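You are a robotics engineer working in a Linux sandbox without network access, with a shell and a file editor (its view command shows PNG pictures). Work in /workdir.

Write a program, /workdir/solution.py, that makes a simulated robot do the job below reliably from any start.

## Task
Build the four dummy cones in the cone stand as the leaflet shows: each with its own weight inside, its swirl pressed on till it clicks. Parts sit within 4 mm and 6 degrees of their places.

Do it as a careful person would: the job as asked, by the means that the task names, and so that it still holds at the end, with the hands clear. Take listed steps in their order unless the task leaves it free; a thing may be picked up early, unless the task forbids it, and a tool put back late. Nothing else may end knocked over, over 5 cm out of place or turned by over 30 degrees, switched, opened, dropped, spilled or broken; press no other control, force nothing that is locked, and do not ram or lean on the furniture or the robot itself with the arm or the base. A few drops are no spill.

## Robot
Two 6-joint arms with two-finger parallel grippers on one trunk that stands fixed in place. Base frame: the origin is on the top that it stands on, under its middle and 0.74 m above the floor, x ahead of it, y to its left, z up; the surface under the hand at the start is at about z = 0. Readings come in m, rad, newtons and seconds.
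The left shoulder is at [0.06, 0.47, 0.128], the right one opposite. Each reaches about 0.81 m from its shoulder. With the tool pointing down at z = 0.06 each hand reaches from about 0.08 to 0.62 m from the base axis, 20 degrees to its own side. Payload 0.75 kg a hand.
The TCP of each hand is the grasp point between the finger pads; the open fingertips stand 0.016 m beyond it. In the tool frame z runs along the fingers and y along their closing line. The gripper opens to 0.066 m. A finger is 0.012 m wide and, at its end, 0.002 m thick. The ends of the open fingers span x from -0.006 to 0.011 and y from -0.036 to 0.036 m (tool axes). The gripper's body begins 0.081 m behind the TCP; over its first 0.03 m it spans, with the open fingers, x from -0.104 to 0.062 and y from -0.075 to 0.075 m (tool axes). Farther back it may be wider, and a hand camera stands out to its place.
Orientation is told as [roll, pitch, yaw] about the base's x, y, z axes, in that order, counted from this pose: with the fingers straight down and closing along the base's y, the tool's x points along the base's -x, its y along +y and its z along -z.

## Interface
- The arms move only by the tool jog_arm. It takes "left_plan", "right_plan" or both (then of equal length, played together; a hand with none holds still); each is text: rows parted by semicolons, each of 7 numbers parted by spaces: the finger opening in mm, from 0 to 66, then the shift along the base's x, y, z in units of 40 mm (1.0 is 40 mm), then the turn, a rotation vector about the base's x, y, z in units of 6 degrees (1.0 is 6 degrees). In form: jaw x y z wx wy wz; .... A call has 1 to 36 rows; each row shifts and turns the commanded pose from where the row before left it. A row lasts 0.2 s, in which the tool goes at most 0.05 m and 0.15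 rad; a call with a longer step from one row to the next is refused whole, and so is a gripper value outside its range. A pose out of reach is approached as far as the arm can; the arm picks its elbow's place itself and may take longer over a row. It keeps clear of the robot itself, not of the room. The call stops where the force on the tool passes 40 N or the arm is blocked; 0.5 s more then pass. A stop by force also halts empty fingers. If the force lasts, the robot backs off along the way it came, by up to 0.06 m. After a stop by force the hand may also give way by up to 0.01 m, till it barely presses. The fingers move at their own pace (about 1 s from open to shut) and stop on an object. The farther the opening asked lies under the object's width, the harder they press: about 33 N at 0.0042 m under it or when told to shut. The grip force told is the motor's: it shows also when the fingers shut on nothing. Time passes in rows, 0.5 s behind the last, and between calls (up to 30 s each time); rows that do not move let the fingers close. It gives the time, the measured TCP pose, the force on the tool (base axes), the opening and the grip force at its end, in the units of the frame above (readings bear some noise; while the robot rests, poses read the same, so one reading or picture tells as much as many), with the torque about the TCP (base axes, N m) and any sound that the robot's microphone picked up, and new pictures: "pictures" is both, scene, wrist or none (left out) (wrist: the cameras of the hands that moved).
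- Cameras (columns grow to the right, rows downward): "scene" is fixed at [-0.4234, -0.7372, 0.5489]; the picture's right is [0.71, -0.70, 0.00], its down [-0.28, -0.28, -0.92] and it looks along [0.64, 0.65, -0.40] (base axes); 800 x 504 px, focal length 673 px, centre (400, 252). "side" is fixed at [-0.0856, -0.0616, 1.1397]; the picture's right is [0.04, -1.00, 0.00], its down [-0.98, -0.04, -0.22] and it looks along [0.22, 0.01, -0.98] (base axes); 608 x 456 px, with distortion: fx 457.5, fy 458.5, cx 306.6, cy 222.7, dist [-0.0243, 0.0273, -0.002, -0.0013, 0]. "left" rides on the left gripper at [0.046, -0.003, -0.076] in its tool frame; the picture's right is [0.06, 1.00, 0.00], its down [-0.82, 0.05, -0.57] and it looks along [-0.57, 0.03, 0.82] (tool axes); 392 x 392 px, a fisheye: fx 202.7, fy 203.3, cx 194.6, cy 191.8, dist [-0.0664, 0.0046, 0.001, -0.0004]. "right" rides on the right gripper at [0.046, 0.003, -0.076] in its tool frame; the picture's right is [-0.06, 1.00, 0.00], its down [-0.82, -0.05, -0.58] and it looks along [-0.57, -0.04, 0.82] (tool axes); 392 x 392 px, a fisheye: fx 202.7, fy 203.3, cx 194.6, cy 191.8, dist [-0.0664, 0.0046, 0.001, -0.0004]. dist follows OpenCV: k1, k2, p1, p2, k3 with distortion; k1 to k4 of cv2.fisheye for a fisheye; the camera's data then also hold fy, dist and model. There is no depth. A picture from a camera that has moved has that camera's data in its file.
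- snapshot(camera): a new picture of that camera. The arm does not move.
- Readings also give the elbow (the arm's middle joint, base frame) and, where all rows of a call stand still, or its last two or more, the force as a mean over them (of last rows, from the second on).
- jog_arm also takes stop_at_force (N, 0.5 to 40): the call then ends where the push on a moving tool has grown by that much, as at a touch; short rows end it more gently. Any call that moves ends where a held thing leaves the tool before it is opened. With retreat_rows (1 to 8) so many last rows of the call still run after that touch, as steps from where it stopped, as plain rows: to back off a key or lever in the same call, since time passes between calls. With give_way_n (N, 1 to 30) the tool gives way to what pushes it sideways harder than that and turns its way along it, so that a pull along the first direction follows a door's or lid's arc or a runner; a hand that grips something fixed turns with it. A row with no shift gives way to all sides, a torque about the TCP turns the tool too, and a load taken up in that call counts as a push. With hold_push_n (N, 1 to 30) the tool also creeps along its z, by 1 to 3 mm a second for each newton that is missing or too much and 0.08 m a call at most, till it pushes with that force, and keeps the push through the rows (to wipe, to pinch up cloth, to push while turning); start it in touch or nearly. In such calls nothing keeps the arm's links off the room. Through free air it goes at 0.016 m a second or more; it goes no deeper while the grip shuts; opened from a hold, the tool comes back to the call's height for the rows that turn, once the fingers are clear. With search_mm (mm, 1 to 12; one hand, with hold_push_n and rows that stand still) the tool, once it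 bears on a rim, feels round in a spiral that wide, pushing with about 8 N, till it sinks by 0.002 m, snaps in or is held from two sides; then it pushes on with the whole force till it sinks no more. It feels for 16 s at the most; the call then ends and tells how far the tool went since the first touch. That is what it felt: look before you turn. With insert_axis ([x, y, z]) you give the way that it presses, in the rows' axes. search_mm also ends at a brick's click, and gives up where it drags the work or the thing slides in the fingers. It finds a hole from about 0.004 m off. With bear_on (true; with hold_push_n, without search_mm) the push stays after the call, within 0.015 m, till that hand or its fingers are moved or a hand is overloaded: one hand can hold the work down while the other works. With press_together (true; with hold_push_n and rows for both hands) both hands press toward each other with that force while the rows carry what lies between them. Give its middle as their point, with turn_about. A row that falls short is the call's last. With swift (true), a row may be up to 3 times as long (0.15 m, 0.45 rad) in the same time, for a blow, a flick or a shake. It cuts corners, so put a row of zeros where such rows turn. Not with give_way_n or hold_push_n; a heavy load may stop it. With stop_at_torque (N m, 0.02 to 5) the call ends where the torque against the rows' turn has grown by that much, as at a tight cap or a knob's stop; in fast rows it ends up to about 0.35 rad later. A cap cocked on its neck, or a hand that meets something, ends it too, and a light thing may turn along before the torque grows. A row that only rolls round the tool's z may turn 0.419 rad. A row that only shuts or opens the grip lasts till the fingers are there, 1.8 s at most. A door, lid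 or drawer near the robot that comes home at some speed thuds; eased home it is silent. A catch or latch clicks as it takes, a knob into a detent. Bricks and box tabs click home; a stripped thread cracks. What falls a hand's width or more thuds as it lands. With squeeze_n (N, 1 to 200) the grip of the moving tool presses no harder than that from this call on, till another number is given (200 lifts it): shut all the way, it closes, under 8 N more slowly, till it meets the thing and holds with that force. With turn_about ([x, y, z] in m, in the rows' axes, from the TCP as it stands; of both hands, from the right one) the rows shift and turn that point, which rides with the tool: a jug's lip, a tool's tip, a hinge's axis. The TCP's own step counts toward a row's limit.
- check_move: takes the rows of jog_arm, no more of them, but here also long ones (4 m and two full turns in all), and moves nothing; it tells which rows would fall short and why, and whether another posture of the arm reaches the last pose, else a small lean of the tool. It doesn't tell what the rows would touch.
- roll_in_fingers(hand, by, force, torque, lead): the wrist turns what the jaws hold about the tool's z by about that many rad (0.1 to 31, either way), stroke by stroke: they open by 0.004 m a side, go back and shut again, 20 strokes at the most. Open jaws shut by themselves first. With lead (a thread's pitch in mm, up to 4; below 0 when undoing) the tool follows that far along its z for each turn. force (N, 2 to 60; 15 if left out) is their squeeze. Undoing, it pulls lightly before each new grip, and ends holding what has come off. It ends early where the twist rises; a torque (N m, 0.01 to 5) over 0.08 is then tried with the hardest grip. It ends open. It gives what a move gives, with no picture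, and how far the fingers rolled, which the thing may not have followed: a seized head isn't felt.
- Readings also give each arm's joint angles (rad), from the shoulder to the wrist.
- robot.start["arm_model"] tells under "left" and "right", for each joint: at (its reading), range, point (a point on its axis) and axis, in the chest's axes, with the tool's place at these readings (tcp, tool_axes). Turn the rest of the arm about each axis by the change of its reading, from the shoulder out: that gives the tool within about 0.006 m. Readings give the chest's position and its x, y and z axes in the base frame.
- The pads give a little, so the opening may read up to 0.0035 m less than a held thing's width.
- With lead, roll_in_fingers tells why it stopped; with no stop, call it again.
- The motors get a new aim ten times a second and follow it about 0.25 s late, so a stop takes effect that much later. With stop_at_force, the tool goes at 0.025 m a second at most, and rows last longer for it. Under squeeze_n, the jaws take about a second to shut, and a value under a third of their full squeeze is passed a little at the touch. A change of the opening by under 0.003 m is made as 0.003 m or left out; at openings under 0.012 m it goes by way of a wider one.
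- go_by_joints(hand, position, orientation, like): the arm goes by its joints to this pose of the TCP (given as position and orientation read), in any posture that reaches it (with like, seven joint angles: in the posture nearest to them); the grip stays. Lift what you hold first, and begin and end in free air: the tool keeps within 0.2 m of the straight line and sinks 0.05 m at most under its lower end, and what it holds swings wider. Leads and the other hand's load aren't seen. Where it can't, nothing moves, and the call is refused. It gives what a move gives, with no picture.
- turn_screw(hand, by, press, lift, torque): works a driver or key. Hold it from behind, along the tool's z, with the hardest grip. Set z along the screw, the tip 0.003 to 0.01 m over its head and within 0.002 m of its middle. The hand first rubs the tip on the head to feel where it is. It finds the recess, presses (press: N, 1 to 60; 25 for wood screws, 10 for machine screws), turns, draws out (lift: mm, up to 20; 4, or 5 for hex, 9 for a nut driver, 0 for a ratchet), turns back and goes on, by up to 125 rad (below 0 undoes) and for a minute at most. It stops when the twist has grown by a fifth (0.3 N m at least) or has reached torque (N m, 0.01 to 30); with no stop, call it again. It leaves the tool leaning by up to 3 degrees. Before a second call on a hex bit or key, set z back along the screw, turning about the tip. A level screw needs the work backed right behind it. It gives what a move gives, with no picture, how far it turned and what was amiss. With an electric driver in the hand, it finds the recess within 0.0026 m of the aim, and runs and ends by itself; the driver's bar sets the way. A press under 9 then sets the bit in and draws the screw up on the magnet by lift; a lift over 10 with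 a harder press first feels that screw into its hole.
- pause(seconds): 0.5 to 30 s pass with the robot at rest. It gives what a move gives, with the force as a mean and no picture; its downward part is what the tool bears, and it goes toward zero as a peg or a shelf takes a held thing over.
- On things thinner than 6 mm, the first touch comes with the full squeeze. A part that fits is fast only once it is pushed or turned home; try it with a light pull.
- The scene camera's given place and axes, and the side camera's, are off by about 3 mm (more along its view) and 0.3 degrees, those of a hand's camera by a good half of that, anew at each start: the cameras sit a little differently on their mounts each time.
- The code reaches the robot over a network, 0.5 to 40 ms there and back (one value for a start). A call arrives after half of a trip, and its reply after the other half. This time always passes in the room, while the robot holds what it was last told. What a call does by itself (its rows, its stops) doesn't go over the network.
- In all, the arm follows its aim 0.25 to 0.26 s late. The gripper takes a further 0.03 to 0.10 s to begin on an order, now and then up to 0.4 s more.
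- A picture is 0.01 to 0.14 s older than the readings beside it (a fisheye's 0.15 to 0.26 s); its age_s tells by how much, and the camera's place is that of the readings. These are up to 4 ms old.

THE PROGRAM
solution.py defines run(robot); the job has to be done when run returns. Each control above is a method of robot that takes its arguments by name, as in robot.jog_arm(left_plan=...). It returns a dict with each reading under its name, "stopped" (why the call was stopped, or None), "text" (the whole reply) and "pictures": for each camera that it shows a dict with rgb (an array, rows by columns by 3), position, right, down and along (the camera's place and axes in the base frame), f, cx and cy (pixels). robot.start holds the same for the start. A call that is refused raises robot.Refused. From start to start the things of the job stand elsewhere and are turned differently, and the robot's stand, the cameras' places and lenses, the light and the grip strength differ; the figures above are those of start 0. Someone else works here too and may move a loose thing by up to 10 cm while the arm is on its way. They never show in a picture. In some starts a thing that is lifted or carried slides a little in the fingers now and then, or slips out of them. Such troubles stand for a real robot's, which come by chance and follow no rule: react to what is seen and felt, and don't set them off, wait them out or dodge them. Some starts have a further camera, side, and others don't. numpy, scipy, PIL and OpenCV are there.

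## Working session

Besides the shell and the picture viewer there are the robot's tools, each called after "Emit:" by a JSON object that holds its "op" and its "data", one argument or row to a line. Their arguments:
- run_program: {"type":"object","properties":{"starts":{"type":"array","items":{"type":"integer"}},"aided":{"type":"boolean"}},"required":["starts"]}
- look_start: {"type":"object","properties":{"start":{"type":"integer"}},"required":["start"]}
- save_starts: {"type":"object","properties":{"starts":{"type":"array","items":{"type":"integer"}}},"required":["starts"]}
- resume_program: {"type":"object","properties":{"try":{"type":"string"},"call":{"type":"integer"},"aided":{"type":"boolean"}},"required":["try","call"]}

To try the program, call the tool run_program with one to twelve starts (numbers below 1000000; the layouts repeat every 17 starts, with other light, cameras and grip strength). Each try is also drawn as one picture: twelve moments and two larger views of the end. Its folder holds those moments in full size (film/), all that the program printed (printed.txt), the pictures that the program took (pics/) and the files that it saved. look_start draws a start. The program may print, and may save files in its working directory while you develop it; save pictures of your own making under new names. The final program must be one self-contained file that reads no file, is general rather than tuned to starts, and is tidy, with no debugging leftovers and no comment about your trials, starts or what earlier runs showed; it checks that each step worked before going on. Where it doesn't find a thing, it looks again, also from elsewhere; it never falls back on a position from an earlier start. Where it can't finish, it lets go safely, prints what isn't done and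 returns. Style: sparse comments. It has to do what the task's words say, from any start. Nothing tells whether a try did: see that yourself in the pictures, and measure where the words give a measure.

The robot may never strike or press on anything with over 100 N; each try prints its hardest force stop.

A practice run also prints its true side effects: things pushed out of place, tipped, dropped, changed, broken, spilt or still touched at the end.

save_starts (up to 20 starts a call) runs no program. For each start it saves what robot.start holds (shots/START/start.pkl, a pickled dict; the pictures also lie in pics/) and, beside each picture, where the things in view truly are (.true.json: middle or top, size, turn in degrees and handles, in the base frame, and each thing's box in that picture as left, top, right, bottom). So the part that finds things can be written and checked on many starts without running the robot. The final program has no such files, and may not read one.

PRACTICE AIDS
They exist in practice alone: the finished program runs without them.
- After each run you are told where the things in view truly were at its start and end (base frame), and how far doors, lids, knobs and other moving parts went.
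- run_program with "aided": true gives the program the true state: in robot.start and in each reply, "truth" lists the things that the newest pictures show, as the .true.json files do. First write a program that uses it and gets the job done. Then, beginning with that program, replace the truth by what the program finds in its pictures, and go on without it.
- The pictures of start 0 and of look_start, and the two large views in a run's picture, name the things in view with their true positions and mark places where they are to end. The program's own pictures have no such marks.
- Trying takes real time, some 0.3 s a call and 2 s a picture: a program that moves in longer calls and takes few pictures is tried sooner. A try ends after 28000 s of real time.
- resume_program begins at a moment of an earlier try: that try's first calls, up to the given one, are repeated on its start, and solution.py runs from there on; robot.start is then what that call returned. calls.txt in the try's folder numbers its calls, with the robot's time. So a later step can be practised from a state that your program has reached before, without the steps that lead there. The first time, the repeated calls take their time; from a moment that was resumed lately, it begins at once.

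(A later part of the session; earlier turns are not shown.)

```bash
cd /workdir && sed -n 1560,2040p solution.py
```

```text
    def allows(self, arm, T, part, rise=0., but=()):
        """Whether the hand has room and reach to take or leave the part at this pose."""
        room = self.room(arm, T, RELEASE[part.kind], [*self.with_(part), *but])
        return room > -.003 and arm.stretch(raised(T, rise)) < REACH + .005

    def route(self, arm, target):
        """Up, round the arm's base and down again, as low as leaves room to spare."""
        start, spheres = arm.tool, hand_shape(max(arm.opening, arm.jaw))
        if arm.held:
            heights = np.linspace(.015, arm.held.height - .015, 4)
            radii = np.maximum(np.interp(heights, *arm.held.profile.T[::-1]), .015)
            spheres = np.vstack([spheres, np.c_[carried(arm.hold, np.outer(heights, UP)), radii]])
        first, last = arm.polar(start), arm.polar(target)
        pace = np.array([.03 / max(first[1], last[1]), .03, .03, .1, .1, .1])
        far = apart(start, target) > .04 or np.linalg.norm((last - first)[3:]) > .5
        routes = []
        for level in np.arange(min(first[2], last[2]), .33, .02):
            corners = np.array([first, first, last, last])
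            corners[1:3, 2] = np.maximum(corners[1:3, 2], level)
            legs = [[arm.within_reach(arm.from_polar(step)) for step in
                     np.linspace(a, b, int(np.ceil(np.linalg.norm((b - a) / pace))) + 1)[1:]]
                    for a, b in zip(corners[:-1], corners[1:])]
            across = legs[0][-1:] + legs[1] or [target]
            room = self.clearance(np.array(across), spheres, [arm.held]).min()
            lowest = min((carried(T, spheres[:, :3])[:, 2] - spheres[:, 3]).min() for T in across)
            if far:
                room = min(room, lowest - CONE_HEIGHT + .006)
            routes.append((room, sum(legs, [])))
            if room > (.02 if far else .005):
                break
        room, path = max(routes, key=lambda route: route[0])
        if room < 0:
            raise Setback("there is no free way for the %s arm" % arm.side)
        return path


KINDS = ("cone", "weight", "swirl")


def wanted(kind, slot):
    return {"cone": "cone", "weight": WEIGHTS[slot], "swirl": SWIRLS[slot]}[kind]


class Job:
    """Finds the parts and builds the cones, checking each step."""

    def __init__(self, robot):
        self.robot = robot
        self.arms = [Arm(robot, "left"), Arm(robot, "right")]
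        self.world = World(self.arms)
        self.planner = Planner(self.world)
        self.unread, self.earlier, self.last_seen, self.not_found = [], {}, {}, Counter()
        self.surveyed, self.trouble, self.legs, self.seated = False, None, Counter(), set()

    def look(self, arm):
        picture = arm.picture()
        self.world.locate_camera(arm, picture)
        if arm.held:
            arm.held.pose = arm.tool @ arm.hold
        return picture

    def travel(self, arm, target):
        for other in self.arms:
            if other is not arm:
                self.park(other)
        path, arm.parked = self.planner.route(arm, arm.within_reach(target)), False
        if not arm.move(path, picture=True) and (arm.reply["stopped"] or arm.off(path[-1]) > .025):
            raise Setback("the %s arm was stopped on its way" % arm.side)

    def park(self, arm):
        if not arm.parked:
            arm.jaw = arm.jaw if arm.held else WIDE_OPEN
            rest = arm.from_polar((.3 * arm.outward, .24, .22, 0, 0, 0))
            arm.parked = arm.move(self.planner.route(arm, rest))
        if not arm.parked:
            raise Setback("the %s arm was stopped on its way back" % arm.side)

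    def park_both(self):
        for arm in self.arms:
            self.park(arm)

    def scan(self, arm, point, back=.06, height=.22, roll=0.):
        """Looks at a point of the bench with a hand camera, if there is room for that."""
        view = arm.within_reach(pose((*point[:2], height), UP * (arm.bearing(point) + roll))
                                @ pose((-back, 0, 0)) @ FINGERS_DOWN)
        if (arm.stretch(view) > REACH + .003 or arm.polar(view)[1] < NEAREST + .02
                or self.planner.room(arm, view, WIDE_OPEN) < .025):
            return
        arm.jaw = WIDE_OPEN
        self.travel(arm, view)
        picture = self.look(arm)
        self.unread.append((arm, arm.reading, picture))

    def posed_pictures(self):
        """The pictures that have not been read yet, posed with the latest calibration."""
        for arm, reading, picture in self.unread:
            if arm:
                picture.pose = arm.true_pose(reading) @ arm.mount
        return [picture for _, _, picture in self.unread]

    def read_pictures(self):
        """Looks for the leaflet and the standing parts."""
        pictures, self.unread = self.posed_pictures(), []
        for picture in pictures:
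            self.world.find_leaflet(picture)
        for picture in pictures:
            self.world.update_parts(picture)
        return pictures

    def overview(self):
        """Reads the fixed cameras with both arms out of the way."""
        self.park_both()
        for camera in self.robot.start["pictures"]:
            if camera not in ("left", "right"):
                picture = Picture(self.robot.snapshot(camera=camera)["pictures"][camera])
                picture.balance()
                self.world.locate_fixed_camera(picture)
                picture.compare(self.earlier.get(camera, picture))
                if not self.lacks("steel"):
                    self.earlier[camera] = picture
                self.unread.append((None, None, picture))
        return self.read_pictures()

    def survey(self):
        """Finds the stand, the rack and the leaflet, and calibrates both arms against them."""
        world = self.world
        for arm in self.arms:
            side = arm.outward
            for x, y in (.3, .08), (.3, -.02), (.38, .08), (.22, .08), (.3, .18), (.2, -.05):
                if not arm.calibrated:
                    self.scan(arm, np.array([x, side * y]), .1)
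            if not arm.calibrated:
                raise Setback("the %s hand camera does not find the stand" % arm.side)
            for y, back, height, roll in (.12, .2, .16, 0), (.06, .08, .16, .9), (0, .04, .2, -.3):
                point = carried(world.fixture("stand"), (0, side * y, 0))
                self.scan(arm, point, back, height, side * roll)
        for (x, roll), arm in product(((-.05, 1.), (-.13, .6), (-.16, -.4)), self.arms[::-1]):
            if "rack" not in world.fixtures:
                point = carried(world.fixture("stand"), (x, 0, 0))
                self.scan(arm, point, .03, .19, arm.outward * roll)
                world.find_rack(self.posed_pictures())
        if "rack" not in world.fixtures:
            raise Setback("the weights are not found")
        self.overview()
        self.surveyed = True
        self.search(("cone",) + SWIRLS)

    def lacks(self, name):
        """How many parts of that name are not accounted for."""
        return max(0, (4 if name == "cone" else 1) - sum(p.name == name for p in self.world.parts))

    def search(self, names):
        for name in names:
            while self.lacks(name) and self.not_found[name] < 2:
                if not self.find(name):
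                    self.not_found[name] += 1
                    break

    def close_views(self, point):
        """Up to three hand pictures of a point, from different sides."""
        arms = sorted(self.arms, key=lambda a: np.linalg.norm(point - a.shoulder) + .1 * a.parked)
        sides = (0, 0), (.1, 1), (.1, -1), (.15, 0)
        for arm, height, (back, roll) in product(arms, (.17, .22), sides):
            if len(self.unread) < 3:
                self.scan(arm, point, back, height, roll)
        return self.read_pictures()

    def looks_for(self, name):
        """Yields new pictures, with the point that they show from several sides, if any."""
        near = self.last_seen.get(name)
        if near is not None:
            yield self.close_views(near), near
        yield self.overview(), None
        if near is not None:
            for y in .08, -.08:
                point = carried(self.world.fixture("stand"), (-.06 * (name in WEIGHTS), y, .04))
                yield self.close_views(point), point
        for arm in self.arms[::1 if name == "cone" else -1]:
            for bearing, radius in ((0, .5), (-.5, .52), (-1, .52), (-1.5, .4), (-1.5, .22),
                                    (-.5, .24), (.6, .24)):
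                point = arm.from_polar((bearing * arm.outward, radius, 0, 0, 0, 0))[:3, 3]
                for back in .03, .1, .17:
                    if not self.unread:
                        self.scan(arm, point, back, .25)
                yield self.read_pictures(), None

    def find(self, name):
        """Looks from one place after another till one more part of that name is known."""
        hunt, lacking, leads = Hunt(self.world, name, self.last_seen.get(name)), self.lacks(name), 8
        for pictures, point in self.looks_for(name):
            for leads_left in 2, 1, 0:
                if self.lacks(name) < lacking:
                    return True
                part = hunt.examine(pictures, point)
                if part:
                    self.world.parts.append(part)
                    return True
                point = hunt.lead()
                if point is None or not leads or not leads_left:
                    break
                pictures, leads = self.close_views(point), leads - 1
        return False

    def forget(self, part):
        """Has the part searched for again; unless it is plainly gone, it may lie any way."""
        if part in self.world.parts:
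            self.world.parts.remove(part)
            self.world.dropped.add(part.name)
        self.last_seen[part.name] = part.middle

    def sight(self, arm, part):
        """Measures a part anew from close by; gives how far it is from where it was taken to be."""
        world, before, picture = self.world, part.middle, self.look(arm)
        world.update_parts(picture)
        if part in world.parts and part.seen_in is not picture:
            share = world.find_again(picture, part)
            if share > {"bench": .65, "rack": .38}.get(part.place, .5):
                part.seen_in = picture
        if part.seen_in is not picture:
            self.forget(part)
            raise Setback("the %s is not where it was" % part.name)
        return np.linalg.norm(part.middle - before)

    def pick(self, leg):
        def grip(height=0.):
            T = part.frame @ grasp(part.kind, leg.tilt, leg.spin)
            return pose(unit(UP - T[2, 1] * T[:3, 1]) * height) @ T

        arm, part = leg.arm, leg.part
        part.pose, arm.jaw = leg.frame, opening_for(part)
        hover = .035 + (part.height - GRIP_HEIGHT[part.kind] if part.upright else part.radius)
        self.travel(arm, grip(hover))
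        if self.sight(arm, part) > .025 or not self.planner.allows(arm, grip(), part):
            raise Setback("the %s needs another grip" % part.name)
        arm.settle(arm.within_reach(grip(min(hover - .018, .04))), .002)
        arm.go(grip(), .005, stop_at_force=18, picture=True)
        if arm.off(grip()) > .012:
            raise Setback("the fingers met something beside the %s" % part.name)
        if self.sight(arm, part) > .008:
            raise Setback("the %s has moved" % part.name)
        arm.settle(grip(), .0014)
        arm.set_jaw(0, picture=True)
        if abs(arm.opening - 2 * part.radius + .0015) > .004:
            self.forget(part)
            raise Setback("the fingers missed the %s" % part.name)
        # The pads centre the part and set it square to the closing line.
        pivot = pose(UP * GRIP_HEIGHT[part.kind])
        ideal = inverse(grasp(part.kind, leg.tilt)) @ pivot
        seen = inverse(arm.tool) @ part.frame @ pose(turn=UP * leg.spin) @ pivot
        hold = nudged(ideal, twist_between(ideal, seen) * (1, 0, 1, 0, 1, 0)) @ inverse(pivot)
        arm.held, arm.hold, arm.texture, part.place = part, hold, None, "hand"
        self.check_hold(arm, just_gripped=True)
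        if not arm.lift(.03):
            raise Setback("the %s did not come up" % part.name)

    def drag(self, leg):
        """Rolls or slides a fallen part out of a tight place with a fingertip."""
        def tip(height=0.):
            return raised(crest(part, part.pose), height) @ touch(leg.tilt, leg.spin)

        arm, part = leg.arm, leg.part
        part.pose, arm.jaw = leg.frame, .03
        self.travel(arm, tip(.05))
        if self.sight(arm, part) > .01:
            raise Setback("the %s has moved" % part.name)
        arm.set_jaw(0)
        arm.settle(tip(.008), .0015)
        shift = self.planner.way_out(part)
        for target in tip(), pose(shift) @ tip():
            if not arm.go(target, .003, touching=True, push=6):
                break
        arm.lift(.06)
        self.forget(part)

    def check_hold(self, arm, just_gripped=False):
        """Measures how the part sits in the fingers, unless it looks just as it did before."""
        part, picture = arm.held, self.look(arm)
        if not arm.grips():
            raise Setback("the %s has slipped out" % part.name)
        if arm.texture is None or picture.likeness(*arm.texture) < .5:
            if not self.world.find_in_hand(picture, arm, just_gripped):
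                part.pose = arm.tool @ arm.hold
                if just_gripped:
                    return picture
                raise Setback("the %s is not seen in the fingers" % part.name)
            arm.hold = inverse(arm.tool) @ part.pose
        arm.texture = picture.texture(part)
        return picture

    def put(self, arm, slot, spot, slant=0.):
        """Sets the held part into its slot or, if a spot is given, on the bench there."""
        part, kind, world, planner = arm.held, arm.held.kind, self.world, self.planner
        depth = ENTRY[kind] - SEAT[kind] if spot is None else 0.

        def foot():
            return (world.seat(kind, slot) if depth else stand)[:3, 3]

        def aim(height):
            T = pose(turn=np.cross(part.pose[:3, 2], stand[:3, 2])) @ part.pose
            T[:3, 3] = foot() + UP * height
            return T @ inverse(arm.hold)

        def lower(height):
            for _ in range(3):
                arm.go(aim(height), .004, stop_at_force=16)
                gap = part.pose[2, 3] - foot()[2] - height
                if not arm.grips():
                    raise Setback("the %s has slipped out" % part.name)
                if gap < .0025:
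                    break
            return gap < (.014 if kind == "weight" else .004 if depth else .008)

        beside = world.in_slot(slot) if depth else []
        for _ in range(3):
            place = world.seat(kind, slot) if depth else spot
            stand = planner.put_pose(arm, place, slant, depth + .008, beside)
            if stand is None:
                raise Setback("the %s cannot be set down with this grip" % part.name)
            self.travel(arm, raised(stand, depth + .025) @ inverse(arm.hold))
            world.update_parts(self.check_hold(arm))
            if planner.allows(arm, aim(0), part, depth + .008, beside):
                break
        arm.go(arm.within_reach(aim(depth + .011)), .01, picture=True)
        self.check_hold(arm)
        arm.settle(aim(depth + .007), .001 if depth else .002, GRIP_HEIGHT[kind])
        stages = {"cone": (.028, .001), "weight": (.046, .024, .001), "swirl": (.004,)}[kind]
        arm.clicked = False
        if not all(lower(height) for height in (stages if depth else (-.001,))):
            raise Setback("the %s does not go down" % part.name)
        if kind == "swirl" and depth:
            self.press(arm, aim(0))
        if depth:
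            part.pose, part.place, part.slot = pose(foot()), "stand", slot
        elif abs(slant) > 1 or kind == "weight":
            part.pose, part.place, part.slot = stand, "astray", None
        else:
            part.pose, part.place, part.slot = pose(foot() * (1, 1, 0)), "bench", None
        arm.held, part.doubt = None, 1.
        arm.set_jaw(RELEASE[kind] if depth else 2 * part.radius + .025)
        arm.lift(.045, picture=bool(depth))
        if depth:
            if kind != "swirl" or arm.clicked:
                self.seated.add((part.name, slot))
            self.verify(self.look(arm), part)
            if not self.is_home(part):
                raise Setback("the %s swirl is not clicked on" % part.name)

    @staticmethod
    def press(arm, home):
        """Presses harder and harder till the swirl clicks."""
        for push in 12, 20, 27, 33, 39, 45, 50:
            if arm.clicked or arm.force[2] > 31:
                break
            free = arm.go(home, .002, touching=True, push=push)
            if not free or not -.005 < arm.tool[2, 3] - home[2, 3] < .006:
                break
        arm.relax()

    def verify(self, picture, part):
        """Makes sure that a part which was let go sits where it should."""
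        expected, spread = part.pose, np.diag([.001, .001, .002, .015, .015, .001])
        share, _ = self.world.fit([picture], part, spread)
        error, part.pose = twist_between(expected, part.pose), expected
        if share < .5 or np.linalg.norm(error[:3] * (1, 1, .7)) > .004:
            self.forget(part)
            raise Setback("the %s is not seen in its place" % part.name)

    def is_home(self, part):
        """Whether the part is in a slot that a hand has put it all the way into."""
        return part.place == "stand" and (part.name, part.slot) in self.seated

    def done(self, kind, slot):
        return any(part.kind == kind and self.is_home(part) for part in self.world.in_slot(slot))

    def open_slots(self, kind):
        return [slot for slot in range(4) if not self.done(kind, slot)
                and all(self.done(earlier, slot) for earlier in KINDS[:KINDS.index(kind)])]

    def next_leg(self, part, slot):
        if self.legs[part.name] > (28 if part.kind == "cone" else 16):
            return None
        leg = self.planner.plan(part, slot)
        if not part.upright and (leg is None or len(part.failed_grips) > 2):
            return self.planner.plan_drag(part) or leg
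        return leg

    def fit_next(self, kind):
        """Takes one part a leg further: a misplaced one first, then by how far its slot is."""
        world, choices = self.world, []
        self.search({wanted(kind, slot) for slot in self.open_slots(kind)})
        for slot in self.open_slots(kind):
            legs = [self.next_leg(part, slot) for part in world.parts
                    if part.name == wanted(kind, slot) and not self.is_home(part)]
            choices += sorted(filter(None, legs), key=lambda leg: leg.cost)[:1]
        if not self.open_slots(kind):
            return
        if not choices:
            raise Setback("no further %s is found within reach" % kind)
        leg = max(choices, key=lambda leg: (
            leg.slot is not None and self.legs[leg.part.name] < 8,
            leg.part.place in ("astray", "stand"),
            np.linalg.norm(world.hole(leg.slot or 0)[:3, 3] - leg.arm.shoulder)))
        arm, part = leg.arm, leg.part
        self.legs[part.name] += 1
        if leg.slot is None:
            return self.drag(leg)
        part.failed_grips.append((arm, leg.tilt))
        self.pick(leg)
        for attempts_left in 2, 1, 0:
            try:
                self.put(arm, leg.slot, leg.spot, leg.slant)
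                break
            except Setback:
                if not attempts_left or not arm.grips():
                    raise
                self.back_off(arm)
        part.failed_grips.pop()

    @staticmethod
    def back_off(arm):
        """Lifts the hand, and what it holds, clear of the things on the bench."""
        lowest, arm.texture = arm.held.pose[2, 3] if arm.held else arm.tool[2, 3] - .02, None
        arm.lift(np.clip(.11 - lowest, .01, .09))

    def recover(self):
        """Leaves both hands empty and in free air."""
        for arm in self.arms:
            if arm.parked:
                continue
            if arm.grips():
                self.back_off(arm)
                self.set_aside(arm)
            if arm.held:
                self.forget(arm.held)
                arm.held = None
            if arm.jaw == 0:
                arm.set_jaw(max(arm.opening + .012, .03))
            self.back_off(arm)

    def set_aside(self, arm):
        """Puts the held part on the bench: upright if it can be, else as it is held."""
        part = arm.held
        spots = self.planner.free_spots(part, [arm], 3)
        for slant, sign, spot in product(SLANTS[part.kind], (1, -1), spots):
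            if self.planner.put_pose(arm, spot, sign * slant, .008, []) is not None:
                try:
                    return self.put(arm, None, spot, sign * slant)
                except Setback:
                    break
        if arm.grips() and spots:
            self.back_off(arm)
            arm.go(arm.within_reach(pose((spots[0][:3, 3] - part.middle) * (1, 1, 0)) @ arm.tool))
            body = hand_shape(arm.opening)
            room = min(part.gap, self.planner.clearance(arm.tool, body[body[:, 3] > 0], [part]))
            arm.go(raised(arm.tool, -room), .005, stop_at_force=12)

    def persevere(self, step, finished, tries):
        while tries and not finished():
            try:
                step()
            except (Setback, self.robot.Refused) as setback:
                tries, self.trouble = tries - 1, setback
                self.recover()

    def build(self):
        for arm in self.arms:
            arm.picture()
        self.persevere(self.survey, lambda: self.surveyed, 3)
        for kind in KINDS if self.surveyed else ():
            self.persevere(lambda: self.fit_next(kind), lambda: not self.open_slots(kind), 16)
        self.persevere(self.park_both, lambda: all(arm.parked for arm in self.arms), 3)
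        undone = ["the %s of place %d" % (kind, slot + 1)
                  for kind, slot in product(KINDS, range(4)) if not self.done(kind, slot)]
        if undone:
            print("Not done: %s. Last trouble: %s." % (", ".join(undone), self.trouble))
        else:
            print("All four cones are built.")


def run(robot):
    Job(robot).build()
```

```bash
cd /workdir && for d in runs/026_*; do echo $d $(ls $d/pics/*.png | wc -l) scene:$(ls $d/pics/*scene.png | wc -l) side:$(ls $d/pics/*side.png 2>/dev/null| wc -l); done; ls runs/026_start81133/pics | head -20; awk '{print $4,$5,$6,$7}' runs/026_*/calls.txt | sort | uniq -c
```

```text
runs/026_start122 92 scene:2 side:2
runs/026_start123 94 scene:2 side:2
runs/026_start124 92 scene:2 side:2
runs/026_start125 92 scene:3 side:3
runs/026_start126 102 scene:2 side:2
runs/026_start127 92 scene:2 side:2
runs/026_start128 102 scene:2 side:2
runs/026_start129 97 scene:2 side:2
runs/026_start130 88 scene:2 side:2
runs/026_start132 95 scene:2 side:2
runs/026_start7131 92 scene:2 side:2
runs/026_start81133 107 scene:2 side:2
000_left.json
000_left.png
000_right.json
000_right.png
000_scene.json
000_scene.png
000_side.json
000_side.png
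002_left.json
002_left.png
004_left.json
004_left.png
005_left.json
005_left.png
007_left.json
007_left.png
010_right.json
010_right.png
011_right.json
011_right.png
   2825 jog_arm   
     26 snapshot   
```

```bash
cd /workdir && mkdir -p sheets && cat > dev/sheet26.py <<'EOF'
import sys,glob,os,cv2,numpy as np
for d in sorted(glob.glob('runs/%s_start*'%sys.argv[1])):
    fs=[f for f in sorted(glob.glob(d+'/pics/*.png')) if f.endswith(('left.png','right.png')) and int(os.path.basename(f)[:3])>11]
    T=[]
    for f in fs:
        im=cv2.imread(f)[30:290,66:326]
        im=cv2.resize(im,(128,128),interpolation=cv2.INTER_AREA)
        b=os.path.basename(f)
        cv2.putText(im,b[:3]+b[4],(2,12),0,.42,(0,0,255),1)
        T.append(im)
    while len(T)%12: T.append(np.zeros((128,128,3),np.uint8))
    cv2.imwrite('sheets/'+os.path.basename(d)+'.png',np.vstack([np.hstack(T[i:i+12]) for i in range(0,len(T),12)]))
EOF
python3 dev/sheet26.py 026; ls sheets | tail -12
```

```text
026_start122.png
026_start123.png
026_start124.png
026_start125.png
026_start126.png
026_start127.png
026_start128.png
026_start129.png
026_start130.png
026_start132.png
026_start7131.png
026_start81133.png
```

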